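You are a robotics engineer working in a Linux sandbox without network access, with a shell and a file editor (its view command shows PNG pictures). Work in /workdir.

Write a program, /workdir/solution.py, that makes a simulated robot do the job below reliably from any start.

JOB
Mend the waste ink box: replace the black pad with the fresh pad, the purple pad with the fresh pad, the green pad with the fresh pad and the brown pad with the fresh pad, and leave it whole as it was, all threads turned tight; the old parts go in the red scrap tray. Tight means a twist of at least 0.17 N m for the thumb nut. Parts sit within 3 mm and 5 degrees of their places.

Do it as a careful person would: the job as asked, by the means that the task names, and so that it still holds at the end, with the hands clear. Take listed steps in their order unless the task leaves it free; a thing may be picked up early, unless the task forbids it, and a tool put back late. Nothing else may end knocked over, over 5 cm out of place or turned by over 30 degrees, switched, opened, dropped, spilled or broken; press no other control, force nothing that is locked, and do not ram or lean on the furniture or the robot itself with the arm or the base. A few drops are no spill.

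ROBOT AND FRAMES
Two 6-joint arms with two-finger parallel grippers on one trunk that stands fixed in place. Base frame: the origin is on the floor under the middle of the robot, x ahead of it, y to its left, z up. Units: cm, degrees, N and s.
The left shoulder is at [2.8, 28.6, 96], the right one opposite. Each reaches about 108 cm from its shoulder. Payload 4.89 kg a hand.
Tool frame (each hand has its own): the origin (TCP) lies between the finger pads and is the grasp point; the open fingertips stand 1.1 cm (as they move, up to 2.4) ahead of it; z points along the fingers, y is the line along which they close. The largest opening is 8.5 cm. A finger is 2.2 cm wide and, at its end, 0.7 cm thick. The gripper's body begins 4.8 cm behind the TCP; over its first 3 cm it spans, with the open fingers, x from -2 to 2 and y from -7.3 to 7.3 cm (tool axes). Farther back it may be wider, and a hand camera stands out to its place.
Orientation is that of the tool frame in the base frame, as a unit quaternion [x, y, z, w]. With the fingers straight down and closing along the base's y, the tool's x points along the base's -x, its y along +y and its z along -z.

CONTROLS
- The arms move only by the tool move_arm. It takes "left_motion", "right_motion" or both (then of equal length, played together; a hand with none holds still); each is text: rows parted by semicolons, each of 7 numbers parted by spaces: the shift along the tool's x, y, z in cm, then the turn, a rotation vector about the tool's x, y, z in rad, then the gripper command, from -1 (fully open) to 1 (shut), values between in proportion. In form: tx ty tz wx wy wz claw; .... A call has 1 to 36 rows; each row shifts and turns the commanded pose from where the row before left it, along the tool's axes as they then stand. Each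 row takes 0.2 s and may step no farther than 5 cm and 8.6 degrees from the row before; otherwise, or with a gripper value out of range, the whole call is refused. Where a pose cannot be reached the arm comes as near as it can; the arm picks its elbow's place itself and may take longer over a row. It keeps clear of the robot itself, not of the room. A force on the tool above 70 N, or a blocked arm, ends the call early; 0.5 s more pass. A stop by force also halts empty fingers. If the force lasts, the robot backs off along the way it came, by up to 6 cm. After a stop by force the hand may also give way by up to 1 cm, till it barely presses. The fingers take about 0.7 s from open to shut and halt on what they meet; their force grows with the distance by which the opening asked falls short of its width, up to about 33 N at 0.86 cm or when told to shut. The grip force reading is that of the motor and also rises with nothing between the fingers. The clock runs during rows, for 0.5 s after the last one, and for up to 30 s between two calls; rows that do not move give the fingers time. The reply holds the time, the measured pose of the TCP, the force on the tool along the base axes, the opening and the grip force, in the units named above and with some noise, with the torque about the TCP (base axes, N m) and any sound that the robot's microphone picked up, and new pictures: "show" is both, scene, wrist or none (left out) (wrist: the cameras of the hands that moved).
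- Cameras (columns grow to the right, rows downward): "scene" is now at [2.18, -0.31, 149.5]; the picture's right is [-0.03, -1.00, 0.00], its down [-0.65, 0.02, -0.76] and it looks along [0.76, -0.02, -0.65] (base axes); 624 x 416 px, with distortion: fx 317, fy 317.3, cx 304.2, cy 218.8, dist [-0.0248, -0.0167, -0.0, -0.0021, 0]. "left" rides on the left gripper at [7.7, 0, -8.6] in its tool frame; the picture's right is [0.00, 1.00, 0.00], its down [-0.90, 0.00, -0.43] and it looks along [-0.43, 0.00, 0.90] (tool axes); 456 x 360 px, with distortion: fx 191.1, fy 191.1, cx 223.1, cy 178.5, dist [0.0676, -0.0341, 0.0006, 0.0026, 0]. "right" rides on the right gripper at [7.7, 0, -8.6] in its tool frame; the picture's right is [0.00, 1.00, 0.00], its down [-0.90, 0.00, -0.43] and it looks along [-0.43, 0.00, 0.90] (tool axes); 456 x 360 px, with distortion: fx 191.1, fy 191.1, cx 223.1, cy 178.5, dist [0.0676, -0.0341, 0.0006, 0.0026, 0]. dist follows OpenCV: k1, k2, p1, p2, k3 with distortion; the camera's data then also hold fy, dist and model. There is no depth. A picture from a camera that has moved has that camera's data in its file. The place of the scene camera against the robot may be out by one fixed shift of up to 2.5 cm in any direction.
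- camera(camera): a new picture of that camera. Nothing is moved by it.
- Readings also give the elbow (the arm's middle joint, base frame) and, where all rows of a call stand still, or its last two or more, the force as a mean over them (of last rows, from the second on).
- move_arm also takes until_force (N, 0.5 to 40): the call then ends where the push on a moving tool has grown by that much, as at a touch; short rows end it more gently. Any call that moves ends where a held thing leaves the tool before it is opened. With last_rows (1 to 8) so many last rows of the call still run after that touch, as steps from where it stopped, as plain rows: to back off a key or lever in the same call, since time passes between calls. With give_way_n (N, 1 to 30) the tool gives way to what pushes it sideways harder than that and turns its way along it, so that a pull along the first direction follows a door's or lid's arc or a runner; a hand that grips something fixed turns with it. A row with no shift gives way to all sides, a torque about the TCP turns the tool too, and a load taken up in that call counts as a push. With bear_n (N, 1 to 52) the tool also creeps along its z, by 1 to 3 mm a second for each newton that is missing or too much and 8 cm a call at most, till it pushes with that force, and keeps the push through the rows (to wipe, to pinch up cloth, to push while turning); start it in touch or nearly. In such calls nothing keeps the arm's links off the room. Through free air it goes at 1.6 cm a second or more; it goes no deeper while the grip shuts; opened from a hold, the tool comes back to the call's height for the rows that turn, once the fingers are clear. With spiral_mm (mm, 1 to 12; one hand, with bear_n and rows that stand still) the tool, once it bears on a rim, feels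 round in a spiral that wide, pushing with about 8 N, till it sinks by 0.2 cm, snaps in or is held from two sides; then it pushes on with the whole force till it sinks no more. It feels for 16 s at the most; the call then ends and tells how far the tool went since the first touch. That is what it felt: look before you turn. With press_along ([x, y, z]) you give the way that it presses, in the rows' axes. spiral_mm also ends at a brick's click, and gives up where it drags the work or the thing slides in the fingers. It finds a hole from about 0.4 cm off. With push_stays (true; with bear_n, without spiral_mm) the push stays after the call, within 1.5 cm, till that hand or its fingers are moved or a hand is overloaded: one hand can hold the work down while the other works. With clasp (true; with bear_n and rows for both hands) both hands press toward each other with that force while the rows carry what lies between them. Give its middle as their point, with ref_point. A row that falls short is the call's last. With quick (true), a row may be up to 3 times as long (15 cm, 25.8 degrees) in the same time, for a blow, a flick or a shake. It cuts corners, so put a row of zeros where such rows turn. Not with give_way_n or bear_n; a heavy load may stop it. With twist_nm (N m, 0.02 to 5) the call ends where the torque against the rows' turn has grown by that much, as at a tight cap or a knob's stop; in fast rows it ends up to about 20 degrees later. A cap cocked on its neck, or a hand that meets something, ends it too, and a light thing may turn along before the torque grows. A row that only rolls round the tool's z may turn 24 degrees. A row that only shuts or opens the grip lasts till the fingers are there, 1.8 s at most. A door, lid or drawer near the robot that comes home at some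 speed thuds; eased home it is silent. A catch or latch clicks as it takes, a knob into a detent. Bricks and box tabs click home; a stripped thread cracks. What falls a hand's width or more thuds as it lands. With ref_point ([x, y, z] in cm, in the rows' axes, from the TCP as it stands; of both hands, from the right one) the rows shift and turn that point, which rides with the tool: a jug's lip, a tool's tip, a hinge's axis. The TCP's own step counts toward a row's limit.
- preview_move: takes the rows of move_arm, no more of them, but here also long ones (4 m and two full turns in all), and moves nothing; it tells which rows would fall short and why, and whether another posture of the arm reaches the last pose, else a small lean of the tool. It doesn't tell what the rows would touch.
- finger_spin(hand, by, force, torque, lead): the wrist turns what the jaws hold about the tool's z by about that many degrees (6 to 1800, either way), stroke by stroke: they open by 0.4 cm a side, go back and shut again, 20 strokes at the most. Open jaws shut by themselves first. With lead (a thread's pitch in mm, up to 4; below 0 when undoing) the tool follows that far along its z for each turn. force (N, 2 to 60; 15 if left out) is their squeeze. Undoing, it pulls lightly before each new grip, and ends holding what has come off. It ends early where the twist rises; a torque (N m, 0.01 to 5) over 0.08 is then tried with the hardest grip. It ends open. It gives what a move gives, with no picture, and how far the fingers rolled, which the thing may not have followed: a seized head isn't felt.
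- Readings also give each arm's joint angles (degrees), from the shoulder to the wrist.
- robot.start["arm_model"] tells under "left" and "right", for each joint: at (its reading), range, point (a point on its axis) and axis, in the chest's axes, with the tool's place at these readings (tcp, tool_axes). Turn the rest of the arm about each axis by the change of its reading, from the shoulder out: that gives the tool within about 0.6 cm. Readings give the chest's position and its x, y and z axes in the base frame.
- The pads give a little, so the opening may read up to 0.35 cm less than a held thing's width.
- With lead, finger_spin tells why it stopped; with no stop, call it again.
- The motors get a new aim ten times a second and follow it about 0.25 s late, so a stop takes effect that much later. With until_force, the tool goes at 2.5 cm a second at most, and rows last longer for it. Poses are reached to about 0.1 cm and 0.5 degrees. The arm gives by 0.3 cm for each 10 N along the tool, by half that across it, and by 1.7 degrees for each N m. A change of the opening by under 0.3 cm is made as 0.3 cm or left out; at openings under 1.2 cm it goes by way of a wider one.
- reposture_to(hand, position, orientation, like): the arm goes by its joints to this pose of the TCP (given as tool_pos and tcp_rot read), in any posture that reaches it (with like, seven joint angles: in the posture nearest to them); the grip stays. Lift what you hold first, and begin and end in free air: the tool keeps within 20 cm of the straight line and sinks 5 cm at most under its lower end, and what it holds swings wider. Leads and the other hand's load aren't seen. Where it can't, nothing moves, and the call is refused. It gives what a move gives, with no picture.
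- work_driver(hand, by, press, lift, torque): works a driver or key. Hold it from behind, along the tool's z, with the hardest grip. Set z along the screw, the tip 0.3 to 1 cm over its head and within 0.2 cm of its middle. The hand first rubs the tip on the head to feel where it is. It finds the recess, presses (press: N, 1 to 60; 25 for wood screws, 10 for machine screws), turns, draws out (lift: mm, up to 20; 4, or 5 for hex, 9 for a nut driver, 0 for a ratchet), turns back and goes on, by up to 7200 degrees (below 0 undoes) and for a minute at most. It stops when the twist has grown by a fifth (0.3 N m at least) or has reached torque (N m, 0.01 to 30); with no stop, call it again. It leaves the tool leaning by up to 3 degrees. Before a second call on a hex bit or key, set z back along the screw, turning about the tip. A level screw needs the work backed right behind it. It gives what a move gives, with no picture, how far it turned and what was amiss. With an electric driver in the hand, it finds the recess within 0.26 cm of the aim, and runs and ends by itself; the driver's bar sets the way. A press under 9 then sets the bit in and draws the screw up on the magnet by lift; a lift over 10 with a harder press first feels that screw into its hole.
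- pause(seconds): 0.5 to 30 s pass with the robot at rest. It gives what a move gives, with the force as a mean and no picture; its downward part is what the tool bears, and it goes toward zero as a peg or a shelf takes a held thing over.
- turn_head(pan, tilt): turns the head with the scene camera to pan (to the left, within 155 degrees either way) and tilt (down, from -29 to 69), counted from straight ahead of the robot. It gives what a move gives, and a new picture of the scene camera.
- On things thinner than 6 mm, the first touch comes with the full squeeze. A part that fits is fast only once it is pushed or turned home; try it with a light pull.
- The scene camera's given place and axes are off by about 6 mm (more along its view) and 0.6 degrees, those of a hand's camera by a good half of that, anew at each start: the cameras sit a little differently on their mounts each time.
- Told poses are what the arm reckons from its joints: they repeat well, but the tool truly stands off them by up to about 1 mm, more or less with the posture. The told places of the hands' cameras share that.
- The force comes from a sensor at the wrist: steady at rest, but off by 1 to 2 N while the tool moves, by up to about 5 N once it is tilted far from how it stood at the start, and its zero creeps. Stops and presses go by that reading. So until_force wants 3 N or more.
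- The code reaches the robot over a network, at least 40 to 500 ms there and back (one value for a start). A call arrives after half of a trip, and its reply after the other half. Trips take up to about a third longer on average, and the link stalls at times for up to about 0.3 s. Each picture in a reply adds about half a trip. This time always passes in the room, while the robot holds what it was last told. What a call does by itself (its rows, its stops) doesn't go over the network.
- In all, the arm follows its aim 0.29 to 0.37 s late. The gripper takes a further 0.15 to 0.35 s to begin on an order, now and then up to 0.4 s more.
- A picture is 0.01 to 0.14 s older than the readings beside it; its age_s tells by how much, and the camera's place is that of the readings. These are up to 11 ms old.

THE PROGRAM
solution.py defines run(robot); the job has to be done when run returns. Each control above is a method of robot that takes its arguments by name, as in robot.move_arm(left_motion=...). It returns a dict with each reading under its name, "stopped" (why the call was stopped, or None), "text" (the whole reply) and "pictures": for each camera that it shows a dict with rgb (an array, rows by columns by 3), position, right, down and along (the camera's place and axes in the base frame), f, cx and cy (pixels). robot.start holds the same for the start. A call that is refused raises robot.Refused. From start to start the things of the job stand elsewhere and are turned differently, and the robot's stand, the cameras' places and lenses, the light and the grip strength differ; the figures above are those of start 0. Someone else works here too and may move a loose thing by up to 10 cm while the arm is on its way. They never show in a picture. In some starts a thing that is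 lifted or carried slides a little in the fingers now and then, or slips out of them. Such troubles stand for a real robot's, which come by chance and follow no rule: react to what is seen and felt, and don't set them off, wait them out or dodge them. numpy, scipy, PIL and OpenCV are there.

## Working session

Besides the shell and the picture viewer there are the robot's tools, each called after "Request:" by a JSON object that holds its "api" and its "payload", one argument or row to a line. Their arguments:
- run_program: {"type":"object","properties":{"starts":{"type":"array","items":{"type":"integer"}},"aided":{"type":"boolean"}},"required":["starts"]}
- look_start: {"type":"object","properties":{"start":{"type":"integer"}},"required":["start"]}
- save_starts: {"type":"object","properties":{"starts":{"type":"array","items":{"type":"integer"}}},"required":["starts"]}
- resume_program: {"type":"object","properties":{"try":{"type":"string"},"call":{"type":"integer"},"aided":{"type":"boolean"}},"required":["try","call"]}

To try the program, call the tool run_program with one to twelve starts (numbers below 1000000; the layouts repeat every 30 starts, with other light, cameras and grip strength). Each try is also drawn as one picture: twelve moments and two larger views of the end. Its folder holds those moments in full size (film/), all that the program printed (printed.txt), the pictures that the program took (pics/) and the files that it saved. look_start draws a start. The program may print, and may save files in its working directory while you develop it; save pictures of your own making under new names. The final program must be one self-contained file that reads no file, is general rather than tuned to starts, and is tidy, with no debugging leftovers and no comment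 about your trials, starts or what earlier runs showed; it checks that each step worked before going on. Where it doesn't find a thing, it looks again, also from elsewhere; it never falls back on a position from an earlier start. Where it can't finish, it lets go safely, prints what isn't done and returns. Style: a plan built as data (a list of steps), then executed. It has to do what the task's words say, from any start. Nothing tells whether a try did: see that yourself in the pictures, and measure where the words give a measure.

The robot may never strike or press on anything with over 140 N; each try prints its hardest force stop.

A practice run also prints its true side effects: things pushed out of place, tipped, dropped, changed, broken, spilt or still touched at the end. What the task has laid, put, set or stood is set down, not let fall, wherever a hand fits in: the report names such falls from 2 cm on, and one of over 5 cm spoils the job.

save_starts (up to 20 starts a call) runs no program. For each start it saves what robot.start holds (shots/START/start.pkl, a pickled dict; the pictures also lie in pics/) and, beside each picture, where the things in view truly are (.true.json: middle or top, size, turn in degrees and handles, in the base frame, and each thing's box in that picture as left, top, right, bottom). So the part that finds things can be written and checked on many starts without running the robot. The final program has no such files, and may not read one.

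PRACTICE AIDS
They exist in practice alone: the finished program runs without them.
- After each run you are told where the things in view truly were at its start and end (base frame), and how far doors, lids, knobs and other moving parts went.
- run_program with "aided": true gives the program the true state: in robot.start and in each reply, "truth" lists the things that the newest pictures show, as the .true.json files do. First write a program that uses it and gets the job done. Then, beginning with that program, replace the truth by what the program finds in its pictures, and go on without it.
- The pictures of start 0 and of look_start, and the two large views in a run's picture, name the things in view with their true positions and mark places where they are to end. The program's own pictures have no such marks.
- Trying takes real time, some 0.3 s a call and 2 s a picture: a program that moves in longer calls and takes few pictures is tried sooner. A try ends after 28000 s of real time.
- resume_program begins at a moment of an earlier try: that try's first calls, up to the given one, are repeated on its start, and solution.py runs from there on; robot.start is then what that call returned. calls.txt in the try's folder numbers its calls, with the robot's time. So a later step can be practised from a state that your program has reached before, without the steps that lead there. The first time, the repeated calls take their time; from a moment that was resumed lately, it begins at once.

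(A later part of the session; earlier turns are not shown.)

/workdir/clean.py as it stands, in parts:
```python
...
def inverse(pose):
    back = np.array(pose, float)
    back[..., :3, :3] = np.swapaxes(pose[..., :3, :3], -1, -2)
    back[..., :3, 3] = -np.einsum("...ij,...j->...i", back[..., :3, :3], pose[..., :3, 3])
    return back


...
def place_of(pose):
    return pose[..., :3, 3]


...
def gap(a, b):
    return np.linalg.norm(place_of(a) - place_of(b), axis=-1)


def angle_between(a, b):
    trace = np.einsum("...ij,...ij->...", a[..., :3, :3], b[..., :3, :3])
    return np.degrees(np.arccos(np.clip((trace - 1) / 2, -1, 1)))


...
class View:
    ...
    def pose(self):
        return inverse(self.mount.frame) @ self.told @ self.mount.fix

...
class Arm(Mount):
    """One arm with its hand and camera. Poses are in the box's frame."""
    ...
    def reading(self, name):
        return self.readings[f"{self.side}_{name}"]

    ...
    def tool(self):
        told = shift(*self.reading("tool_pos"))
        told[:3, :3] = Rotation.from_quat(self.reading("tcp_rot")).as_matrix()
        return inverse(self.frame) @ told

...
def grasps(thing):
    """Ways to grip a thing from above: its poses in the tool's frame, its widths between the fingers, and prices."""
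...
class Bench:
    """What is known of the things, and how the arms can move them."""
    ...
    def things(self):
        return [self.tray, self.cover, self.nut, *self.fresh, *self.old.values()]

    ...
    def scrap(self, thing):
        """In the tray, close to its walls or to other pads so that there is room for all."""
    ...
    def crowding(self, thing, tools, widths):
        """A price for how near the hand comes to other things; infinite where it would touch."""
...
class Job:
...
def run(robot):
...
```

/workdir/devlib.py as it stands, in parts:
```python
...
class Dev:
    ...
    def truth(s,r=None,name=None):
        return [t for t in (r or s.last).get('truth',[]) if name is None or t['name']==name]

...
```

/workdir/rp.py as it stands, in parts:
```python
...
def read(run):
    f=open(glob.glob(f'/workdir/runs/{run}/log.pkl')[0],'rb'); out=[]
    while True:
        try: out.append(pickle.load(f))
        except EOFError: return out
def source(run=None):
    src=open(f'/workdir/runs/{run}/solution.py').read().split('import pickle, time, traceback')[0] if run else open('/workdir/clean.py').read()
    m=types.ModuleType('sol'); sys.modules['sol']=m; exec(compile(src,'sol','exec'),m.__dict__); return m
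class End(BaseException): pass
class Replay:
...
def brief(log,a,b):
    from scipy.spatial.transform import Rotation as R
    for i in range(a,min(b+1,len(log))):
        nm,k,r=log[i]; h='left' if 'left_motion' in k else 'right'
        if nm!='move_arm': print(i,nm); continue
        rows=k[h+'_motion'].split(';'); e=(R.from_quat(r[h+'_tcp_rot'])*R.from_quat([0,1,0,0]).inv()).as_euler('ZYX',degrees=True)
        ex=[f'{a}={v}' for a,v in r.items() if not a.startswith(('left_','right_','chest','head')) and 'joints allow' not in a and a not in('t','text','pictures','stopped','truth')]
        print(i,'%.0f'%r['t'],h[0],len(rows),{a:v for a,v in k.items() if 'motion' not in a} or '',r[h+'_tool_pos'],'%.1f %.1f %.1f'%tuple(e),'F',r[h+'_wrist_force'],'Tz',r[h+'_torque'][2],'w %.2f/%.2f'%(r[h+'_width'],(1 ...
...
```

Request:
{"api": "run_program", "payload": {
  "starts": [2,4,5,6,9,10,11,12,13,14,15,17],
  "aided": true
}}

```text
start 2: the program ran to its end; ended at 309 s after 118 calls; force stops 0; side effects: none; picture: runs/013_start2/film.png
truly, at the start (base frame, cm): fresh pad middle [89.7, 29.3, 76.5], turned -23.0 degrees; fresh pad middle [77.6, 26.5, 76.5], turned 84.0 degrees; fresh pad middle [77.6, 4.7, 76.5], turned -168.0 degrees; fresh pad middle [90.8, 15.9, 76.5], turned 89.0 degrees; box cover middle [86.7, 2.0, 78.2], turned -90.0 degrees; thumb nut middle [86.7, 2.0, 80.0], turned -90.0 degrees; red scrap tray top [83.2, -19.0, 75.0], turned -90.0 degrees; scrap tray middle [83.2, -19.0, 76.0], turned -90.0 degrees; grey job board middle [83.2, 2.0, 74.7], turned -90.0 degrees; waste ink box middle [86.7, 2.0, 77.6], turned -90.0 degrees
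truly, at the end (base frame, cm): fresh pad middle [89.7, 29.3, 76.5], turned -23.0 degrees; fresh pad middle [77.6, 26.5, 76.5], turned 84.0 degrees; fresh pad middle [77.6, 4.7, 76.5], turned -168.0 degrees; fresh pad middle [90.8, 15.9, 76.5], turned 89.0 degrees; box cover middle [80.9, 17.1, 75.6], turned -135.0 degrees; thumb nut middle [79.8, -6.9, 75.3], turned -136.0 degrees; black pad middle [86.8, 7.3, 76.9], turned -90.0 degrees; purple pad middle [86.8, 4.2, 76.9], turned -90.0 degrees; green pad middle [86.8, -0.3, 76.9], turned -90.0 degrees; brown pad middle [86.8, -3.4, 76.9], turned -90.0 degrees; red scrap tray top [83.2, -19.0, 75.0], turned -90.0 degrees
truly, parts that move: control panel turns from 0 (shut) to 72 (open) degrees: 57 at the start, 57 to 57 on the way, 57 at the end; output tray slides from 0 (shut) to 160 (open) mm: 160 at the start, 160 to 160 on the way, 160 at the end
find@6/12 measure@23/42 measure@36/69 find@42/107 take@101/236 take@114/270 tell@117/275 While trying to put the black pad in the scrap tray: no hand can move the black pad
While trying to put the black pad in the scrap tray: no hand can move the black pad
While trying to put the black pad in the scrap tray: no hand can move the black pad
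While trying to put the black pad in the scrap tray: no hand can move the black pad
While trying to put the black pad in the scrap tray: no hand can move the black pad
While trying to put the black pad in the scrap tray: no hand can move the black pad
FAILED put the black pad in the scrap tray@117/275 Not done: put the black pad in the scrap tray; fit a fresh pad in place of the black one; put the purple pad in the scrap tray; fit a fresh pad in place of the purple one; put the green pad in the scrap tray; fit a fresh pad in place of the green one; put the brown pad in the scrap tray; fit a fresh pad in place of the brown one; put the cover on; screw the thumb nut on tight; see that the old pads lie in the tray.

start 4: the program ran to its end; ended at 324 s after 130 calls; force stops 0; side effects: none; picture: runs/013_start4/film.png
truly, at the start (base frame, cm): fresh pad middle [65.1, 13.5, 76.5], turned -127.0 degrees; fresh pad middle [65.7, -7.8, 76.5], turned -120.0 degrees; fresh pad middle [72.4, 9.6, 76.5], turned 17.0 degrees; fresh pad middle [77.6, 1.4, 76.5], turned 164.0 degrees; box cover middle [76.7, -13.0, 78.2], turned -90.0 degrees; thumb nut middle [76.7, -13.0, 80.0], turned -90.0 degrees; red scrap tray top [73.2, -34.0, 75.0], turned -90.0 degrees; scrap tray middle [73.2, -34.0, 76.0], turned -90.0 degrees; grey job board middle [73.2, -13.0, 74.7], turned -90.0 degrees; waste ink box middle [76.7, -13.0, 77.6], turned -90.0 degrees; waste ink box leaflet middle [91.5, -12.2, 87.2], turned -90.0 degrees; funnel middle [92.5, -36.5, 76.9], turned -70.0 degrees
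truly, at the end (base frame, cm): fresh pad middle [65.1, 13.5, 76.5], turned -127.0 degrees; fresh pad middle [65.7, -7.8, 76.5], turned -120.0 degrees; fresh pad middle [72.4, 9.6, 76.5], turned 17.0 degrees; fresh pad middle [77.6, 1.4, 76.5], turned 164.0 degrees; box cover middle [68.6, 3.3, 75.6], turned -75.0 degrees; thumb nut middle [69.5, -21.9, 75.3], turned -164.0 degrees; black pad middle [76.6, -7.7, 76.9], turned -90.0 degrees; purple pad middle [76.7, -10.8, 76.9], turned -90.0 degrees; green pad middle [76.7, -15.2, 76.9], turned -90.0 degrees; brown pad middle [76.7, -18.3, 76.9], turned -90.0 degrees; red scrap tray top [73.2, -34.0, 75.0], turned -90.0 degrees; scrap tray middle [73.2, -34.0, 76.0], turned -90.0 degrees; spray bottle trigger middle [90.5, 53.6, 96.5], turned to -0.0 degrees (shut 0.0, open 20.0)
truly, parts that move: spray bottle trigger turns from 0 (shut) to 20 (open) degrees: -0 at the start, -0 to -0 on the way, -0 at the end; control panel turns from 0 (shut) to 72 (open) degrees: 57 at the start, 57 to 57 on the way, 57 at the end; output tray slides from 0 (shut) to 160 (open) mm: 160 at the start, 160 to 160 on the way, 160 at the end; start key slides from 0 (shut) to 1 (open) mm: -0 at the start, -0 to -0 on the way, -0 at the end; stop key slides from 0 (shut) to 1 (open) mm: -0 at the start, -0 to -0 on the way, -0 at the end; feed key slides from 0 (shut) to 1 (open) mm: -0 at the start, -0 to -0 on the way, -0 at the end; ink key slides from 0 (shut) to 1 (open) mm: -0 at the start, -0 to -0 on the way, -0 at the end; menu key slides from 0 (shut) to 1 (open) mm: -0 at the start, -0 to -0 on the way, -0 at the end
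find@6/9 measure@23/38 measure@36/62 find@54/124 take@113/250 take@126/285 tell@129/292 While trying to put the black pad in the scrap tray: no hand can move the black pad
While trying to put the black pad in the scrap tray: no hand can move the black pad
While trying to put the black pad in the scrap tray: no hand can move the black pad
While trying to put the black pad in the scrap tray: no hand can move the black pad
While trying to put the black pad in the scrap tray: no hand can move the black pad
While trying to put the black pad in the scrap tray: no hand can move the black pad
FAILED put the black pad in the scrap tray@129/292 Not done: put the black pad in the scrap tray; fit a fresh pad in place of the black one; put the purple pad in the scrap tray; fit a fresh pad in place of the purple one; put the green pad in the scrap tray; fit a fresh pad in place of the green one; put the brown pad in the scrap tray; fit a fresh pad in place of the brown one; put the cover on; screw the thumb nut on tight; see that the old pads lie in the tray.

start 5: the program ran to its end; ended at 663 s after 322 calls; force stops 0; side effects: none; picture: runs/013_start5/film.png
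truly, at the start (base frame, cm): fresh pad middle [88.9, 14.5, 76.5], turned 140.0 degrees; fresh pad middle [73.6, 7.8, 76.5], turned 164.0 degrees; fresh pad middle [75.0, -3.7, 76.5], turned -119.0 degrees; fresh pad middle [82.6, 16.2, 76.5], turned -168.0 degrees; box cover middle [86.7, -3.0, 78.2], turned -90.0 degrees; thumb nut middle [86.7, -3.0, 80.0], turned -90.0 degrees; red scrap tray top [83.2, -24.0, 75.0], turned -90.0 degrees; scrap tray middle [83.2, -24.0, 76.0], turned -90.0 degrees; grey job board middle [83.2, -3.0, 74.7], turned -90.0 degrees; waste ink box middle [86.7, -3.0, 77.6], turned -90.0 degrees
truly, at the end (base frame, cm): fresh pad middle [86.7, -8.3, 76.9], turned 90.0 degrees; fresh pad middle [86.7, -0.9, 76.9], turned 90.0 degrees; fresh pad middle [86.7, 2.3, 76.9], turned -91.0 degrees; fresh pad middle [86.7, -5.2, 76.9], turned -91.0 degrees; box cover middle [86.7, -3.1, 78.2], turned -90.0 degrees; thumb nut middle [86.7, -3.1, 80.0], turned -158.0 degrees; black pad middle [76.8, -22.7, 76.9], turned 180.0 degrees; purple pad middle [80.3, -22.8, 76.9], turned 179.0 degrees; green pad middle [83.8, -22.9, 76.9], turned 179.0 degrees; brown pad middle [87.4, -22.9, 76.9], turned 179.0 degrees; red scrap tray top [83.2, -24.0, 75.0], turned -90.0 degrees
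truly, parts that move: control panel turns from 0 (shut) to 72 (open) degrees: 57 at the start, 57 to 57 on the way, 57 at the end; output tray slides from 0 (shut) to 160 (open) mm: 160 at the start, 160 to 160 on the way, 160 at the end; stop key slides from 0 (shut) to 1 (open) mm: -0 at the start, -0 to -0 on the way, -0 at the end; menu key slides from 0 (shut) to 1 (open) mm: -0 at the start, -0 to -0 on the way, -0 at the end
find@6/9 measure@23/37 measure@36/61 find@42/96 take@101/215 take@114/247 tell@117/253 fit@143/304 fit@169/353 fit@195/407 fit@222/463 put@236/495 screw@318/654 see@321/660 take@322/663 The box is mended.

start 6: the program ran to its end; ended at 577 s after 253 calls; force stops 0; side effects: none; picture: runs/013_start6/film.png
truly, at the start (base frame, cm): fresh pad middle [75.3, 8.5, 76.5], turned -121.0 degrees; fresh pad middle [74.2, -2.3, 76.5], turned -123.0 degrees; fresh pad middle [85.7, 9.7, 76.5], turned 15.0 degrees; fresh pad middle [85.0, 17.7, 76.5], turned -15.0 degrees; box cover middle [86.7, -3.0, 78.2], turned -90.0 degrees; thumb nut middle [86.7, -3.0, 80.0], turned -90.0 degrees; red scrap tray top [83.2, -24.0, 75.0], turned -90.0 degrees; scrap tray middle [83.2, -24.0, 76.0], turned -90.0 degrees; grey job board middle [83.2, -3.0, 74.7], turned -90.0 degrees; waste ink box middle [86.7, -3.0, 77.6], turned -90.0 degrees
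truly, at the end (base frame, cm): fresh pad middle [86.6, -5.3, 76.9], turned -90.0 degrees; fresh pad middle [75.7, -8.2, 75.8], turned -127.0 degrees; fresh pad middle [86.8, 2.4, 76.9], turned 90.0 degrees; fresh pad middle [86.7, -0.9, 76.9], turned -90.0 degrees; box cover middle [76.0, 19.4, 75.6], turned -91.0 degrees; thumb nut middle [79.3, -12.0, 75.3], turned -168.0 degrees; black pad middle [77.4, -22.8, 76.9], turned 180.0 degrees; purple pad middle [80.9, -22.8, 76.9], turned 179.0 degrees; green pad middle [84.5, -22.9, 76.9], turned 180.0 degrees; brown pad middle [86.7, -8.3, 76.9], turned -90.0 degrees; red scrap tray top [83.2, -24.0, 75.0], turned -90.0 degrees
truly, parts that move: control panel turns from 0 (shut) to 72 (open) degrees: 57 at the start, 57 to 57 on the way, 57 at the end; output tray slides from 0 (shut) to 160 (open) mm: 160 at the start, 160 to 160 on the way, 160 at the end; stop key slides from 0 (shut) to 1 (open) mm: -0 at the start, -0 to -0 on the way, -0 at the end
find@6/9 measure@23/36 measure@36/60 find@42/96 take@101/218 take@114/252 tell@117/258 fit@146/318 fit@174/377 While trying to fit a fresh pad in place of the green one: the fresh pad can't be set down in its place
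fit@244/530 While trying to put the brown pad in the scrap tray: no hand can move the brown pad
While trying to put the brown pad in the scrap tray: no hand can move the brown pad
While trying to put the brown pad in the scrap tray: no hand can move the brown pad
While trying to put the brown pad in the scrap tray: no hand can move the brown pad
While trying to put the brown pad in the scrap tray: no hand can move the brown pad
While trying to put the brown pad in the scrap tray: no hand can move the brown pad
FAILED put the brown pad in the scrap tray@252/545 Not done: put the brown pad in the scrap tray; fit a fresh pad in place of the brown one; put the cover on; screw the thumb nut on tight; see that the old pads lie in the tray.

start 9: the program ran to its end; ended at 1852 s after 783 calls; force stops 0; side effects: none; picture: runs/013_start9/film.png
truly, at the start (base frame, cm): fresh pad middle [77.1, 1.9, 76.5], turned 76.0 degrees; fresh pad middle [90.5, 29.9, 76.5], turned 74.0 degrees; fresh pad middle [81.7, 20.2, 76.5], turned -166.0 degrees; fresh pad middle [89.3, 16.3, 76.5], turned -40.0 degrees; box cover middle [86.7, 2.0, 78.2], turned -90.0 degrees; thumb nut middle [86.7, 2.0, 80.0], turned -90.0 degrees; red scrap tray top [83.2, -19.0, 75.0], turned -90.0 degrees; scrap tray middle [83.2, -19.0, 76.0], turned -90.0 degrees
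truly, at the end (base frame, cm): fresh pad middle [86.6, -0.3, 76.9], turned 90.0 degrees; fresh pad middle [86.8, -3.5, 76.9], turned -90.0 degrees; fresh pad middle [86.7, 7.2, 76.9], turned 90.0 degrees; fresh pad middle [86.7, 4.1, 76.9], turned -90.0 degrees; box cover middle [77.2, 11.5, 75.6], turned -89.0 degrees; thumb nut middle [79.7, -6.9, 75.3], turned -135.0 degrees; black pad middle [77.0, -17.8, 76.9], turned 0.0 degrees; purple pad middle [80.5, -17.8, 76.9], turned 0.0 degrees; green pad middle [84.1, -17.8, 76.9], turned 180.0 degrees; brown pad middle [87.6, -17.8, 76.9], turned -180.0 degrees
truly, parts that move: control panel turns from 0 (shut) to 72 (open) degrees: 57 at the start, 57 to 57 on the way, 57 at the end; output tray slides from 0 (shut) to 160 (open) mm: 160 at the start, 160 to 160 on the way, 160 at the end
find@6/9 measure@23/37 measure@36/63 find@42/100 take@101/220 take@114/253 tell@117/259 fit@143/311 fit@169/364 fit@198/441 fit@228/519 While trying to put the cover on: the cover can't be brought to its place
While trying to put the cover on: the cover can't be brought to its place
While trying to put the cover on: the cover slipped out of the fingers
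While trying to put the cover on: the cover can't be brought to its place
While trying to put the cover on: the cover slipped out of the fingers
While trying to put the cover on: the cover can't be brought to its place
FAILED put the cover on@782/1849 Not done: put the cover on; screw the thumb nut on tight; see that the old pads lie in the tray.

start 10: the program ran to its end; ended at 331 s after 118 calls; force stops 0; side effects: none; picture: runs/013_start10/film.png
truly, at the start (base frame, cm): fresh pad middle [87.7, 9.0, 76.5], turned 20.0 degrees; fresh pad middle [73.7, -6.7, 76.5], turned 26.0 degrees; fresh pad middle [74.1, 1.5, 76.5], turned -142.0 degrees; fresh pad middle [74.4, 15.6, 76.5], turned 6.0 degrees; box cover middle [86.7, -8.0, 78.2], turned -90.0 degrees; thumb nut middle [86.7, -8.0, 80.0], turned -90.0 degrees; red scrap tray top [83.2, -29.0, 75.0], turned -90.0 degrees; scrap tray middle [83.2, -29.0, 76.0], turned -90.0 degrees
truly, at the end (base frame, cm): fresh pad middle [87.7, 9.0, 76.5], turned 20.0 degrees; fresh pad middle [73.7, -6.7, 76.5], turned 26.0 degrees; fresh pad middle [74.1, 1.5, 76.5], turned -142.0 degrees; fresh pad middle [74.4, 15.6, 76.5], turned 6.0 degrees; box cover middle [80.9, 9.5, 75.6], turned -90.0 degrees; thumb nut middle [79.6, -16.9, 75.3], turned -175.0 degrees; black pad middle [86.8, -2.7, 76.9], turned -90.0 degrees; purple pad middle [86.8, -5.8, 76.9], turned -90.0 degrees; green pad middle [86.8, -10.2, 76.9], turned -90.0 degrees; brown pad middle [86.8, -13.3, 76.9], turned -90.0 degrees; red scrap tray top [83.2, -29.0, 75.0], turned -90.0 degrees
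truly, parts that move: control panel turns from 0 (shut) to 72 (open) degrees: 57 at the start, 57 to 57 on the way, 57 at the end; output tray slides from 0 (shut) to 160 (open) mm: 160 at the start, 160 to 160 on the way, 160 at the end
find@6/11 measure@23/45 measure@36/73 find@42/111 take@101/250 take@114/289 tell@117/296 While trying to put the black pad in the scrap tray: no hand can move the black pad
While trying to put the black pad in the scrap tray: no hand can move the black pad
While trying to put the black pad in the scrap tray: no hand can move the black pad
While trying to put the black pad in the scrap tray: no hand can move the black pad
While trying to put the black pad in the scrap tray: no hand can move the black pad
While trying to put the black pad in the scrap tray: no hand can move the black pad
FAILED put the black pad in the scrap tray@117/296 Not done: put the black pad in the scrap tray; fit a fresh pad in place of the black one; put the purple pad in the scrap tray; fit a fresh pad in place of the purple one; put the green pad in the scrap tray; fit a fresh pad in place of the green one; put the brown pad in the scrap tray; fit a fresh pad in place of the brown one; put the cover on; screw the thumb nut on tight; see that the old pads lie in the tray.

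start 11: the program ran to its end; ended at 873 s after 343 calls; force stops 0; side effects: none; picture: runs/013_start11/film.png
truly, at the start (base frame, cm): fresh pad middle [70.4, -5.8, 76.5], turned -61.0 degrees; fresh pad middle [77.3, 20.9, 76.5], turned 16.0 degrees; fresh pad middle [68.5, 20.5, 76.5], turned -151.0 degrees; fresh pad middle [86.4, 23.2, 76.5], turned -87.0 degrees; box cover middle [81.7, -3.0, 78.2], turned -90.0 degrees; thumb nut middle [81.7, -3.0, 80.0], turned -90.0 degrees; red scrap tray top [78.2, -24.0, 75.0], turned -90.0 degrees; scrap tray middle [78.2, -24.0, 76.0], turned -90.0 degrees; grey job board middle [78.2, -3.0, 74.7], turned -90.0 degrees; waste ink box middle [81.7, -3.0, 77.6], turned -90.0 degrees
truly, at the end (base frame, cm): fresh pad middle [81.8, -0.8, 76.9], turned 90.0 degrees; fresh pad middle [81.8, -5.2, 76.9], turned 90.0 degrees; fresh pad middle [81.8, 2.3, 76.9], turned -90.0 degrees; fresh pad middle [81.8, -8.4, 76.9], turned -90.0 degrees; box cover middle [81.8, -3.0, 78.2], turned -90.0 degrees; thumb nut middle [81.7, -3.0, 80.0], turned -163.0 degrees; black pad middle [75.4, -20.0, 76.9], turned -90.0 degrees; purple pad middle [80.3, -22.7, 76.9], turned -180.0 degrees; green pad middle [84.5, -22.8, 76.9], turned 180.0 degrees; brown pad middle [76.9, -27.6, 76.9], turned -90.0 degrees; red scrap tray top [78.2, -24.0, 75.0], turned -90.0 degrees; scrap tray middle [78.2, -24.0, 76.0], turned -90.0 degrees
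truly, parts that move: control panel turns from 0 (shut) to 72 (open) degrees: 57 at the start, 57 to 57 on the way, 57 at the end; output tray slides from 0 (shut) to 160 (open) mm: 160 at the start, 160 to 160 on the way, 160 at the end
find@6/11 measure@23/47 measure@36/78 find@42/116 take@101/265 take@114/306 tell@117/313 fit@143/377 fit@169/445 fit@195/510 fit@242/634 put@255/665 screw@339/861 see@342/869 take@343/872 The box is mended.

start 12: the program ran to its end; ended at 709 s after 322 calls; force stops 0; side effects: none; picture: runs/013_start12/film.png
truly, at the start (base frame, cm): fresh pad middle [68.8, 18.8, 76.5], turned 98.0 degrees; fresh pad middle [80.4, 26.0, 76.5], turned -163.0 degrees; fresh pad middle [76.4, 34.1, 76.5], turned 18.0 degrees; fresh pad middle [67.1, 28.2, 76.5], turned 87.0 degrees; box cover middle [76.7, 7.0, 78.2], turned -90.0 degrees; thumb nut middle [76.7, 7.0, 80.0], turned -90.0 degrees; red scrap tray top [73.2, -14.0, 75.0], turned -90.0 degrees; scrap tray middle [73.2, -14.0, 76.0], turned -90.0 degrees; grey job board middle [73.2, 7.0, 74.7], turned -90.0 degrees; waste ink box middle [76.7, 7.0, 77.6], turned -90.0 degrees; waste ink box leaflet middle [91.5, 7.8, 87.2], turned -90.0 degrees; funnel middle [92.5, -16.5, 76.9], turned -70.0 degrees
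truly, at the end (base frame, cm): box cover middle [76.7, 6.9, 78.2], turned -90.0 degrees; thumb nut middle [76.7, 7.0, 80.0], turned -158.0 degrees; black pad middle [70.5, -10.0, 76.9], turned -90.0 degrees; purple pad middle [75.5, -12.8, 76.9], turned 0.0 degrees; green pad middle [71.2, -17.6, 76.9], turned -90.0 degrees; brown pad middle [78.9, -12.7, 76.9], turned 0.0 degrees; red scrap tray top [73.2, -14.0, 75.0], turned -90.0 degrees
truly, parts that move: start key slides from 0 (shut) to 1 (open) mm: -0 at the start, -0 to -0 on the way, -0 at the end; feed key slides from 0 (shut) to 1 (open) mm: -0 at the start, -0 to -0 on the way, -0 at the end; ink key slides from 0 (shut) to 1 (open) mm: -0 at the start, -0 to -0 on the way, -0 at the end; stop key slides from 0 (shut) to 1 (open) mm: -0 at the start, -0 to -0 on the way, -0 at the end; control panel turns from 0 (shut) to 72 (open) degrees: 57 at the start, 57 to 57 on the way, 57 at the end; output tray slides from 0 (shut) to 160 (open) mm: 160 at the start, 160 to 160 on the way, 160 at the end
find@6/11 measure@23/42 measure@36/67 find@42/105 take@101/234 take@114/268 tell@117/274 fit@143/331 fit@169/387 fit@195/439 fit@221/497 put@234/523 screw@318/700 see@321/705 take@322/709 The box is mended.

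start 13: the program ran to its end; ended at 328 s after 118 calls; force stops 0; side effects: none; picture: runs/013_start13/film.png
truly, at the start (base frame, cm): fresh pad middle [82.2, 7.9, 76.5], turned -162.0 degrees; fresh pad middle [87.4, 15.8, 76.5], turned 86.0 degrees; fresh pad middle [72.8, 17.1, 76.5], turned -8.0 degrees; fresh pad middle [79.3, -5.0, 76.5], turned -1.0 degrees; box cover middle [86.7, -8.0, 78.2], turned -90.0 degrees; thumb nut middle [86.7, -8.0, 80.0], turned -90.0 degrees; red scrap tray top [83.2, -29.0, 75.0], turned -90.0 degrees; scrap tray middle [83.2, -29.0, 76.0], turned -90.0 degrees
truly, at the end (base frame, cm): fresh pad middle [82.2, 7.9, 76.5], turned -162.0 degrees; fresh pad middle [87.4, 15.8, 76.5], turned 86.0 degrees; fresh pad middle [72.8, 17.1, 76.5], turned -8.0 degrees; fresh pad middle [79.3, -5.0, 76.5], turned -1.0 degrees; box cover middle [76.1, 6.0, 75.6], turned -90.0 degrees; thumb nut middle [79.6, -16.8, 75.3], turned -166.0 degrees; black pad middle [86.6, -2.7, 76.9], turned -90.0 degrees; purple pad middle [86.6, -5.8, 76.9], turned -90.0 degrees; green pad middle [86.6, -10.2, 76.9], turned -90.0 degrees; brown pad middle [86.6, -13.3, 76.9], turned -90.0 degrees; red scrap tray top [83.2, -29.0, 75.0], turned -90.0 degrees
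truly, parts that move: control panel turns from 0 (shut) to 72 (open) degrees: 57 at the start, 57 to 57 on the way, 57 at the end
find@6/12 measure@23/44 measure@36/73 find@42/111 take@101/248 take@114/285 tell@117/293 While trying to put the black pad in the scrap tray: no hand can move the black pad
While trying to put the black pad in the scrap tray: no hand can move the black pad
While trying to put the black pad in the scrap tray: no hand can move the black pad
While trying to put the black pad in the scrap tray: no hand can move the black pad
While trying to put the black pad in the scrap tray: no hand can move the black pad
While trying to put the black pad in the scrap tray: no hand can move the black pad
FAILED put the black pad in the scrap tray@117/293 Not done: put the black pad in the scrap tray; fit a fresh pad in place of the black one; put the purple pad in the scrap tray; fit a fresh pad in place of the purple one; put the green pad in the scrap tray; fit a fresh pad in place of the green one; put the brown pad in the scrap tray; fit a fresh pad in place of the brown one; put the cover on; screw the thumb nut on tight; see that the old pads lie in the tray.

start 14: the program ran to its end; ended at 326 s after 118 calls; force stops 0; side effects: none; picture: runs/013_start14/film.png
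truly, at the start (base frame, cm): fresh pad middle [64.4, 6.9, 76.5], turned 25.0 degrees; fresh pad middle [80.6, 20.6, 76.5], turned 29.0 degrees; fresh pad middle [69.4, 32.9, 76.5], turned 171.0 degrees; fresh pad middle [68.3, 16.5, 76.5], turned -133.0 degrees; box cover middle [76.7, 7.0, 78.2], turned -90.0 degrees; thumb nut middle [76.7, 7.0, 80.0], turned -90.0 degrees; red scrap tray top [73.2, -14.0, 75.0], turned -90.0 degrees; scrap tray middle [73.2, -14.0, 76.0], turned -90.0 degrees; funnel middle [92.5, -16.5, 76.9], turned -70.0 degrees; waste ink beaker middle [92.0, -36.5, 77.8], turned -90.0 degrees; grey job board middle [73.2, 7.0, 74.7], turned -90.0 degrees; waste ink box middle [76.7, 7.0, 77.6], turned -90.0 degrees
truly, at the end (base frame, cm): fresh pad middle [64.4, 6.9, 76.5], turned 25.0 degrees; fresh pad middle [80.6, 20.6, 76.5], turned 29.0 degrees; fresh pad middle [69.4, 32.9, 76.5], turned 171.0 degrees; fresh pad middle [68.3, 16.5, 76.5], turned -133.0 degrees; box cover middle [74.2, 26.8, 75.6], turned -105.0 degrees; thumb nut middle [76.9, -4.2, 75.3], turned 136.0 degrees; black pad middle [76.7, 12.3, 76.9], turned -90.0 degrees; purple pad middle [76.7, 9.1, 76.9], turned -90.0 degrees; green pad middle [76.7, 4.8, 76.9], turned -90.0 degrees; brown pad middle [76.6, 1.6, 76.9], turned -90.0 degrees; red scrap tray top [73.2, -14.0, 75.0], turned -90.0 degrees
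truly, parts that move: start key slides from 0 (shut) to 1 (open) mm: -0 at the start, -0 to -0 on the way, -0 at the end; feed key slides from 0 (shut) to 1 (open) mm: -0 at the start, -0 to -0 on the way, -0 at the end; clean key slides from 0 (shut) to 1 (open) mm: -0 at the start, -0 to -0 on the way, -0 at the end; control panel turns from 0 (shut) to 72 (open) degrees: 57 at the start, 57 to 57 on the way, 57 at the end; output tray slides from 0 (shut) to 160 (open) mm: 160 at the start, 160 to 160 on the way, 160 at the end
find@6/12 measure@23/45 measure@36/74 find@42/112 take@101/251 take@114/286 tell@117/293 While trying to put the black pad in the scrap tray: no hand can move the black pad
While trying to put the black pad in the scrap tray: no hand can move the black pad
While trying to put the black pad in the scrap tray: no hand can move the black pad
While trying to put the black pad in the scrap tray: no hand can move the black pad
While trying to put the black pad in the scrap tray: no hand can move the black pad
While trying to put the black pad in the scrap tray: no hand can move the black pad
FAILED put the black pad in the scrap tray@117/293 Not done: put the black pad in the scrap tray; fit a fresh pad in place of the black one; put the purple pad in the scrap tray; fit a fresh pad in place of the purple one; put the green pad in the scrap tray; fit a fresh pad in place of the green one; put the brown pad in the scrap tray; fit a fresh pad in place of the brown one; put the cover on; screw the thumb nut on tight; see that the old pads lie in the tray.

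start 15: the program ran to its end; ended at 307 s after 118 calls; force stops 0; side effects: none; picture: runs/013_start15/film.png
truly, at the start (base frame, cm): fresh pad middle [73.5, 1.1, 76.5], turned 109.0 degrees; fresh pad middle [69.4, 18.3, 76.5], turned -56.0 degrees; fresh pad middle [76.3, 19.9, 76.5], turned 176.0 degrees; fresh pad middle [74.2, 6.2, 76.5], turned 89.0 degrees; box cover middle [81.7, -8.0, 78.2], turned -90.0 degrees; thumb nut middle [81.7, -8.0, 80.0], turned -90.0 degrees; red scrap tray top [78.2, -29.0, 75.0], turned -90.0 degrees; scrap tray middle [78.2, -29.0, 76.0], turned -90.0 degrees; grey job board middle [78.2, -8.0, 74.7], turned -90.0 degrees; waste ink box middle [81.7, -8.0, 77.6], turned -90.0 degrees; funnel middle [97.5, -31.5, 76.9], turned -70.0 degrees; waste ink box leaflet middle [96.5, -7.2, 87.2], turned -90.0 degrees
truly, at the end (base frame, cm): fresh pad middle [73.5, 1.1, 76.5], turned 109.0 degrees; fresh pad middle [69.4, 18.3, 76.5], turned -56.0 degrees; fresh pad middle [76.3, 19.9, 76.5], turned 176.0 degrees; fresh pad middle [74.2, 6.2, 76.5], turned 89.0 degrees; box cover middle [83.0, 9.5, 75.6], turned -90.0 degrees; thumb nut middle [74.5, -17.0, 75.3], turned -166.0 degrees; black pad middle [81.7, -2.8, 76.9], turned -90.0 degrees; purple pad middle [81.7, -5.9, 76.9], turned -90.0 degrees; green pad middle [81.7, -10.3, 76.9], turned -90.0 degrees; brown pad middle [81.7, -13.4, 76.9], turned -90.0 degrees; red scrap tray top [78.2, -29.0, 75.0], turned -90.0 degrees; scrap tray middle [78.2, -29.0, 76.0], turned -90.0 degrees
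truly, parts that move: control panel turns from 0 (shut) to 72 (open) degrees: 57 at the start, 57 to 57 on the way, 57 at the end; output tray slides from 0 (shut) to 160 (open) mm: 160 at the start, 160 to 160 on the way, 160 at the end
find@6/9 measure@23/39 measure@36/64 find@42/102 take@101/231 take@114/267 tell@117/274 While trying to put the black pad in the scrap tray: no hand can move the black pad
While trying to put the black pad in the scrap tray: no hand can move the black pad
While trying to put the black pad in the scrap tray: no hand can move the black pad
While trying to put the black pad in the scrap tray: no hand can move the black pad
While trying to put the black pad in the scrap tray: no hand can move the black pad
While trying to put the black pad in the scrap tray: no hand can move the black pad
FAILED put the black pad in the scrap tray@117/274 Not done: put the black pad in the scrap tray; fit a fresh pad in place of the black one; put the purple pad in the scrap tray; fit a fresh pad in place of the purple one; put the green pad in the scrap tray; fit a fresh pad in place of the green one; put the brown pad in the scrap tray; fit a fresh pad in place of the brown one; put the cover on; screw the thumb nut on tight; see that the old pads lie in the tray.

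start 17: the program ran to its end; ended at 340 s after 118 calls; force stops 0; side effects: none; picture: runs/013_start17/film.png
truly, at the start (base frame, cm): fresh pad middle [71.3, 18.4, 76.5], turned -152.0 degrees; fresh pad middle [82.0, 14.5, 76.5], turned -114.0 degrees; fresh pad middle [86.9, 24.3, 76.5], turned 176.0 degrees; fresh pad middle [76.5, 21.1, 76.5], turned 169.0 degrees; box cover middle [81.7, 2.0, 78.2], turned -90.0 degrees; thumb nut middle [81.7, 2.0, 80.0], turned -90.0 degrees; red scrap tray top [78.2, -19.0, 75.0], turned -90.0 degrees; scrap tray middle [78.2, -19.0, 76.0], turned -90.0 degrees; grey job board middle [78.2, 2.0, 74.7], turned -90.0 degrees; waste ink box middle [81.7, 2.0, 77.6], turned -90.0 degrees; funnel middle [97.5, -21.5, 76.9], turned -70.0 degrees; waste ink box leaflet middle [96.5, 2.8, 87.2], turned -90.0 degrees; waste ink beaker middle [97.0, -41.5, 77.8], turned -90.0 degrees
truly, at the end (base frame, cm): fresh pad middle [71.3, 18.4, 76.5], turned -152.0 degrees; fresh pad middle [82.0, 14.5, 76.5], turned -114.0 degrees; fresh pad middle [86.9, 24.3, 76.5], turned 176.0 degrees; fresh pad middle [76.5, 21.1, 76.5], turned 169.0 degrees; box cover middle [72.2, 3.8, 75.6], turned -90.0 degrees; thumb nut middle [74.5, -7.0, 75.3], turned -174.0 degrees; black pad middle [81.6, 7.2, 76.9], turned -90.0 degrees; purple pad middle [81.6, 4.1, 76.9], turned -90.0 degrees; green pad middle [81.7, -0.3, 76.9], turned -90.0 degrees; brown pad middle [81.6, -3.4, 76.9], turned -90.0 degrees; red scrap tray top [78.2, -19.0, 75.0], turned -90.0 degrees
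truly, parts that move: control panel turns from 0 (shut) to 72 (open) degrees: 57 at the start, 57 to 57 on the way, 57 at the end
find@6/11 measure@23/47 measure@36/77 find@42/115 take@101/259 take@114/298 tell@117/306 While trying to put the black pad in the scrap tray: no hand can move the black pad
While trying to put the black pad in the scrap tray: no hand can move the black pad
While trying to put the black pad in the scrap tray: no hand can move the black pad
While trying to put the black pad in the scrap tray: no hand can move the black pad
While trying to put the black pad in the scrap tray: no hand can move the black pad
While trying to put the black pad in the scrap tray: no hand can move the black pad
FAILED put the black pad in the scrap tray@117/306 Not done: put the black pad in the scrap tray; fit a fresh pad in place of the black one; put the purple pad in the scrap tray; fit a fresh pad in place of the purple one; put the green pad in the scrap tray; fit a fresh pad in place of the green one; put the brown pad in the scrap tray; fit a fresh pad in place of the brown one; put the cover on; screw the thumb nut on tight; see that the old pads lie in the tray.
```

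```bash
cd /workdir && cat > st.py <<'EOF'
# replays a run up to a call and returns (module, job, replay)
import rp,sys,numpy as np
def upto(run,n,own=True,hook=None):
    log=rp.read(run)[:n+1]; m=rp.source(run if own else None); rb=rp.Replay(log); job=[]
    init=m.Job.__init__
    def ini(s,r): init(s,r); job.append(s)
    m.Job.__init__=ini
    if hook: hook(m,rb,job)
    try: m.run(rb)
    except rp.End as e: pass
    return m,job[0],rb
def state(m,j):
    for t in j.bench.things():
        print(' ',t.colour,'lost' if t.lost else '','held' if t.held else '',None if t.pose is None else (np.round(m.place_of(t.pose),2).tolist(),np.round(m.Rotation.from_matrix(t.pose[:3,:3]).as_euler('ZYX',degrees=True),1).tolist()))
EOF
cat > tmp/a.py <<'EOF'
from st import *
def hook(m,rb,job):
    def stop(s,things,goal):
        if things[0].colour=='black': raise rp.End()
        return nm(s,things,goal)
    nm=m.Bench.next_move; m.Bench.next_move=stop
m,j,rb=upto('013_start15',117,hook=hook); state(m,j)
B=j.bench; t=B.old['black']
print(len(B.scrap(t).places))
holds,widths,prices=m.grasps(t); print(np.round(B.crowding(t,t.pose@m.inverse(holds),widths),1)[:40])
EOF
time PYTHONPATH=. python3 tmp/a.py
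```

```text
Traceback (most recent call last):
  File "/workdir/tmp/a.py", line 1, in <module>
    from st import *
  File "/workdir/st.py", line 2, in <module>
    import rp,sys,numpy as np
  File "/workdir/rp.py", line 2, in <module>
    import sys,pickle,glob,types,numpy as np,cv2
ModuleNotFoundError: No module named 'cv2'

real	0m0.147s
user	0m0.163s
sys	0m0.029s
```

```bash
cd /workdir && time python3 - < tmp/a.py
```

```text
  red   ([-3.35, -21.15, 1.54], [0.0, 0.0, 0.0])
  blue   ([1.34, 17.45, 1.05], [0.2, 0.0, 0.0])
  yellow   ([-7.23, -8.96, 0.7], [-0.0, 0.0, 0.0])
  white   ([-12.4, 26.34, 1.82], [33.8, 0.0, 0.0])
  white   ([-7.54, 14.21, 1.83], [-1.0, 0.0, 0.0])
  white   ([-8.15, 9.14, 1.86], [17.4, 0.0, 0.0])
  white   ([-5.44, 27.96, 1.86], [85.5, 0.0, 0.0])
  black   ([0.0, 5.35, 2.3], [0.0, 0.0, 0.0])
  purple   ([0.0, 2.2, 2.3], [0.0, 0.0, 0.0])
  green   ([0.0, -2.2, 2.3], [0.0, 0.0, 0.0])
  brown   ([0.0, -5.35, 2.3], [0.0, 0.0, 0.0])
0
[inf inf inf inf inf inf inf inf inf inf inf inf inf inf inf inf inf inf
 inf inf inf inf inf inf inf inf inf inf inf  0. inf  0. inf  0. inf  0.
 inf  0. inf  0.]
real	0m40.449s
user	0m39.492s
sys	0m1.771s
```

```bash
cd /workdir && cat > tr.py <<'EOF'
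# trace of a run: beliefs against the truth. usage: tr.py RUN lo hi
import rp,sys,pickle,numpy as np
from st import *
NAMES={'white':'fresh pad','blue':'box cover','yellow':'thumb nut','red':'scrap tray'}
def trace(run,lo=0,hi=9999,own=True):
    out=[]; ds=[]
    def hook(m,rb,job):
        def true(t,P):
            c=[x for x in rb.last.get('truth',[]) if x['name']==NAMES.get(t.colour,t.colour+' pad')]
            if not c: return None
            return min(c,key=lambda x:np.linalg.norm(np.array(x['centre'])-P[:3,3]))
        def say(*a):
            if lo<=rb.n<=hi: out.append('%d '%rb.n+' '.join(map(str,a)))
        send=m.Arm.send; last=[None]
        def snd(arm,steps,**how):
            load,hold=arm.load,arm.hold
            try: return send(arm,steps,**how)
            finally:
                if load and rb.n<len(rb.log):
                    P=arm.frame@arm.tool@hold; x=true(load,P); r=rb.last
                    if x:
                        d=np.array(x['centre'])-P[:3,3]
                        if last[0] is None or last[0][0] is not load: last[0]=(load,np.zeros(3),0)
                        tl=round(float(np.degrees(np.arccos(np.abs(P[2,:3]).max().clip(0,1)))))
                        if np.linalg.norm(d-last[0][1])>0.35 or abs(x['tilt']-tl-last[0][2])>4:
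                            say('load',load.colour,'off',np.round(d,1).tolist(),'tilt',x['tilt'],'/',tl,'w',arm.reading('width'),'gf',arm.reading('grasp_force'),'z %.1f'%(arm.tool@hold)[2,3]); last[0]=(load,d,x['tilt']-tl)
                    if r['stopped'] and 'until_force' not in how and 'bear_n' not in how: say('STOP',r['stopped'][:110])
                    if 'bear_n' in how: say('spiral',(r['stopped'] or '')[:120])
        m.Arm.send=snd
        rev=m.review
        def rv(bench,view,target=None):
            was={t:(t.lost,t.pose) for t in bench.things()}
            r=rev(bench,view,target); s=[]
            for t,(l,p) in was.items():
                if t.lost!=l or (p is not None and (m.gap(p,t.pose)>0.6 or m.angle_between(p,t.pose)>8)) or (t is target and r):
                    P=view.mount.frame@t.pose; x=true(t,P)
                    s.append('%s%s %s %s err %s'%('*'*(t is target),t.colour,'LOST' if t.lost else 'found' if l else 'moved',np.round(m.place_of(t.pose),1).tolist(),x and '%.1f t%s'%(np.linalg.norm(np.array(x['centre'])-P[:3,3]),x['tilt'])))
                elif t is target:
                    P=view.mount.frame@t.pose; x=true(t,P)
                    if x and np.linalg.norm(np.array(x['centre'])-P[:3,3])>0.4: s.append('*%s UNSEEN err %s t%s'%(t.colour,np.round(np.array(x['centre'])-P[:3,3],1).tolist(),x['tilt']))
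            if s: say('; '.join(s))
            return r
        m.review=rv
        if hasattr(m,'regauge'):
            rg=m.regauge
            def g(bench,view,arm):
                h=arm.hold; r=rg(bench,view,arm)
                if r: say('regauged',np.round(m.place_of(arm.tool@arm.hold)-m.place_of(arm.tool@h),1).tolist(),'%.0f deg'%m.angle_between(h,arm.hold))
                return r
            m.regauge=g
        lw=m.Job.lower
        def lower(s,arm,end,slow=0.0,beyond=0.0):
            r=lw(s,arm,end,slow,beyond)
            if r>0.3 and (arm.load or not beyond): say('left %.2f'%r,arm.load and arm.load.colour,np.round(m.place_of(end),1).tolist())
            return r
        m.Job.lower=lower
        m.print=lambda *a:say(*a)
    upto(run,hi,own,hook)
    return out
def job(a):
    a=a.split(':'); return a[0]+'\n'+'\n'.join(trace(a[0],*map(int,a[1:])))
if __name__=='__main__':
    from multiprocessing import Pool
    for s in Pool(2).imap(job,sys.argv[1:]): print(s,flush=True)
EOF
export OMP_NUM_THREADS=1 OPENBLAS_NUM_THREADS=1; time python3 tr.py 013_start6 013_start9:30:420 013_start11:50 013_start4:0:56 | cut -c1-230
```

```text
013_start6
39 white found [-1.0, 12.8, 1.9] err 0.1 t0; white found [-1.7, 20.7, 1.9] err 0.1 t0; white found [-12.5, 0.7, 1.8] err 0.1 t0; white found [-11.4, 11.6, 1.9] err 0.1 t0
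42 red found [-2.8, -21.1, 1.5] err 0.7 t0
132 *white moved [-13.3, 4.6, 1.8] err 0.2 t0
142 left 2.01 white [-0.0, 5.0, 5.3]
143 spiral stopped in row 2 (right hand): it sank and bears again, or is held from two sides; the commanded pose is now the measure
166 load white off [0.1, -0.0, -0.4] tilt 1 / 0 w 3.96 gf 7.5 z 6.6
170 left 2.07 white [0.0, 2.7, 5.2]
171 spiral stopped in row 2 (left hand): it sank and bears again, or is held from two sides; the commanded pose is now the measured
207 load white off [0.0, 0.0, -1.1] tilt 1 / 0 w 4.05 gf 7.0 z 6.6
209 white moved [-11.1, -5.1, 1.1] err 0.2 t90
213 left 1.16 white [0.0, -2.1, 5.0]
214 spiral 
219 left 1.09 white [0.0, -2.1, 5.0]
220 spiral stopped in row 2 (right hand): it sank and bears again, or is held from two sides; the commanded pose is now the measure
221 While trying to fit a fresh pad in place of the green one: the fresh pad can't be set down in its place
223 regauged [-0.1, 0.1, -1.2] 0 deg
224 load white off [0.0, -0.0, 0.2] tilt 0 / 0 w 3.96 gf 7.7 z 6.6
240 left 1.75 white [0.0, -2.2, 5.1]
241 spiral stopped in row 2 (right hand): it sank and bears again, or is held from two sides; the commanded pose is now the measure
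246 red LOST [-2.8, -21.1, 1.5] err 0.6 t0; *brown moved [0.0, -5.4, 2.3] err 0.2 t0
252 red found [-3.2, -21.1, 1.5] err 0.3 t0
252 While trying to put the brown pad in the scrap tray: no hand can move the brown pad
252 While trying to put the brown pad in the scrap tray: no hand can move the brown pad
252 While trying to put the brown pad in the scrap tray: no hand can move the brown pad
252 While trying to put the brown pad in the scrap tray: no hand can move the brown pad
252 While trying to put the brown pad in the scrap tray: no hand can move the brown pad
252 While trying to put the brown pad in the scrap tray: no hand can move the brown pad
253 Not done: put the brown pad in the scrap tray; fit a fresh pad in place of the brown one; put the cover on; screw the thumb nut on tight; see that the old pads lie in the tray.
013_start9
39 white found [2.6, 14.3, 1.9] err 0.2 t0; white found [3.8, 27.9, 1.9] err 0.2 t0; white found [-9.6, -0.1, 1.8] err 0.1 t0; white found [-5.0, 18.2, 1.9] err 0.2 t0
42 red found [-3.3, -21.1, 1.5] err 0.2 t0
194 left 1.68 white [0.0, -2.0, 5.3]
195 spiral 
220 load white off [0.0, -0.1, -0.4] tilt 3 / 0 w 4.05 gf 6.5 z 6.6
223 left 2.53 white [0.0, -4.9, 5.2]
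224 spiral stopped in row 2 (left hand): it sank and bears again, or is held from two sides; the commanded pose is now the measured
225 spiral stopped in row 2 (left hand): it sank and bears again, or is held from two sides; the commanded pose is now the measured
332 While trying to put the cover on: the cover can't be brought to its place
013_start11
203 red LOST [-3.5, -21.1, 1.4] err 0.1 t0
207 red found [-3.3, -21.1, 1.5] err 0.2 t0
343 The box is mended.
013_start4
39 white found [1.0, 14.4, 1.9] err 0.1 t0; white found [-4.3, 22.7, 1.9] err 0.2 t0; white found [-11.6, 26.6, 1.8] err 0.2 t0; white found [-10.9, 5.2, 1.8] err 0.2 t0
54 red found [-3.4, -21.1, 1.6] err 0.3 t0
real	3m31.560s
user	6m50.940s
sys	0m6.537s
```

```bash
cd /workdir && cat > evs.py <<'EOF'
# events straight from the logs: odd stops, sounds, and things that moved or tipped away from the hands
import rp,sys,glob,numpy as np
def events(run):
    log=rp.read(run); prev={}; out=[]
    for i,(nm,k,r) in enumerate(log):
        st=r.get('stopped') or ''
        if st and not any(w in k for w in('until_force','bear_n','twist_nm')) or 'left the' in st or 'held thing' in st: out.append('%d STOP %s'%(i,st[:170]))
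        for a,v in r.items():
            if 'sound' in a or 'heard' in a or 'reach' in a: out.append('%d %s %s'%(i,a,str(v)[:100]))
    return out
for run in sys.argv[1:]:
    for d in sorted(glob.glob('runs/%s*'%run)):
        e=events(d[5:])
        if e: print(d[5:],*e,sep='\n  ')
EOF
python3 evs.py 013 010
```

```text
013_start9
  483 STOP stopped in row 1 (left hand): the held thing left the tool; the commanded pose is now the measured one
  675 STOP stopped in row 2 (left hand): the held thing left the tool; the commanded pose is now the measured one
010_start7
  248 heard thud
```

```bash
cd /workdir && python3 - <<'EOF' | cut -c1-250
from rp import *
l=read('013_start9')
for a,b in((480,486),(673,677)):
    brief(l,a,b)
    for i in range(a,b+1): print('  ',i,[(t['centre'],t['yaw'],t['tilt']) for t in l[i][2].get('truth',[]) if t['name']=='box cover'],end='')
    print()
l=read('013_start6'); brief(l,204,208)
for i in range(204,209): print(i,[(t['centre'],t['yaw'],t['tilt']) for t in l[i][2].get('truth',[]) if t['name']=='fresh pad' and t['centre'][0]<84])
EOF
```

```text
480 1126 l 1  [77.03, 3.51, 77.06] -89.8 -0.4 0.1 F [-0.4, 0.1, -0.2] Tz -0.01 w 5.80/5.20 gf 24.7 
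481 1128 l 6  [77.07, 3.45, 81.74] -89.8 -0.4 0.1 F [0.0, -0.3, -1.3] Tz 0.0 w 5.80/5.20 gf 24.3 
482 1129 l 3  [77.15, 11.46, 81.72] -90.3 0.2 -0.3 F [-0.4, -0.5, -0.4] Tz -0.01 w 5.80/5.20 gf 0.5 
483 1130 l 1 {'show': 'wrist'} [77.17, 11.48, 81.73] -90.3 0.2 -0.3 F [-0.4, -0.3, -0.3] Tz 0.0 w 5.20/5.20 gf 0.1 stopped in row 1 (left hand): the held thing left the tool; the commanded pose is now the measured one stopped in row 1 (left hand)=the
484 1134 l 16  [84.66, 11.53, 88.56] -0.1 0.0 0.0 F [-0.7, -0.3, -0.5] Tz 0.0 w 5.20/5.20 gf 0.1 
485 1135 l 1  [84.66, 11.52, 88.57] -0.1 0.0 0.0 F [-0.5, -0.5, -0.6] Tz 0.0 w 8.49/8.50 gf 0.1 
486 1136 l 1 {'show': 'wrist'} [84.66, 11.52, 88.57] -0.1 0.0 0.0 F [-0.6, -0.2, -0.6] Tz 0.0 w 8.49/8.50 gf 0.1 
   480 [([77.1, 3.5, 75.7], -90.0, 0)]   481 [([77.1, 3.5, 80.3], -90.0, 0)]   482 [([77.2, 11.5, 79.9], -90.0, 1)]   483 [([76.9, 11.5, 75.6], -90.0, 0)]   484 [([76.9, 11.5, 75.6], -90.0, 0)]   485 [([76.9, 11.5, 75.6], -90.0, 0)]   486 [([76.9, 11
673 1590 l 1  [77.19, 7.53, 76.98] -90.3 -0.6 -0.1 F [-0.8, 0.2, -0.3] Tz 0.02 w 5.80/5.20 gf 25.0 
674 1592 l 6  [77.15, 7.42, 81.66] -90.3 -0.5 0.0 F [-0.6, 0.4, -1.1] Tz 0.0 w 5.80/5.20 gf 24.3 
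675 1593 l 2  [77.14, 3.47, 81.67] -89.8 0.2 0.0 F [-0.7, 0.4, -0.9] Tz 0.02 w 5.20/5.20 gf 0.0 stopped in row 2 (left hand): the held thing left the tool; the commanded pose is now the measured one stopped in row 2 (left hand)=the held thing left th
676 1597 l 15  [84.68, 3.4, 88.63] -0.2 0.1 0.2 F [-0.7, 0.5, -0.9] Tz 0.01 w 5.20/5.20 gf 0.1 
677 1598 l 1  [84.68, 3.41, 88.62] -0.2 0.1 0.2 F [-1.0, 0.6, -0.5] Tz 0.01 w 8.51/8.50 gf 0.1 
   673 [([77.2, 7.4, 75.6], -90.0, 0)]   674 [([77.2, 7.4, 80.3], -90.0, 0)]   675 [([77.4, 3.5, 75.6], -90.0, 0)]   676 [([77.4, 3.5, 75.6], -90.0, 0)]   677 [([77.4, 3.5, 75.6], -90.0, 0)]
204 437 r 1  [73.54, 1.76, 83.87] 32.6 0.1 0.1 F [-0.3, 0.2, 0.7] Tz -0.02 w 6.45/6.40 gf 0.0 
205 440 r 11 {'until_force': 3.5} [73.57, 1.79, 79.06] 33.1 -0.4 0.0 F [0.2, -0.4, 0.7] Tz -0.01 w 6.45/6.40 gf 0.1 
206 441 r 1  [73.55, 1.8, 79.13] 33.1 -0.4 0.0 F [0.2, -0.5, 1.0] Tz -0.01 w 3.87/3.80 gf 8.6 
207 443 r 6  [73.61, 1.82, 83.89] 33.1 0.1 -0.2 F [0.0, -0.3, 0.7] Tz -0.02 w 4.05/3.80 gf 7.0 
208 446 r 12  [86.59, -5.27, 83.97] 89.2 -0.3 0.0 F [0.2, -0.5, 0.9] Tz -0.02 w 3.99/3.80 gf 7.4 
204 [([73.6, 1.8, 76.5], -147.0, 0), ([77.2, -5.4, 76.5], -120.0, 0)]
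205 [([73.6, 1.8, 76.5], -147.0, 0), ([77.2, -5.4, 76.5], -120.0, 0)]
206 [([73.6, 1.8, 76.5], -147.0, 0), ([77.2, -5.4, 76.5], -120.0, 0)]
207 [([73.6, 1.8, 80.1], -146.0, 1), ([77.2, -5.4, 76.5], -120.0, 0)]
208 [([75.7, -8.2, 75.8], 64.0, 90)]
```

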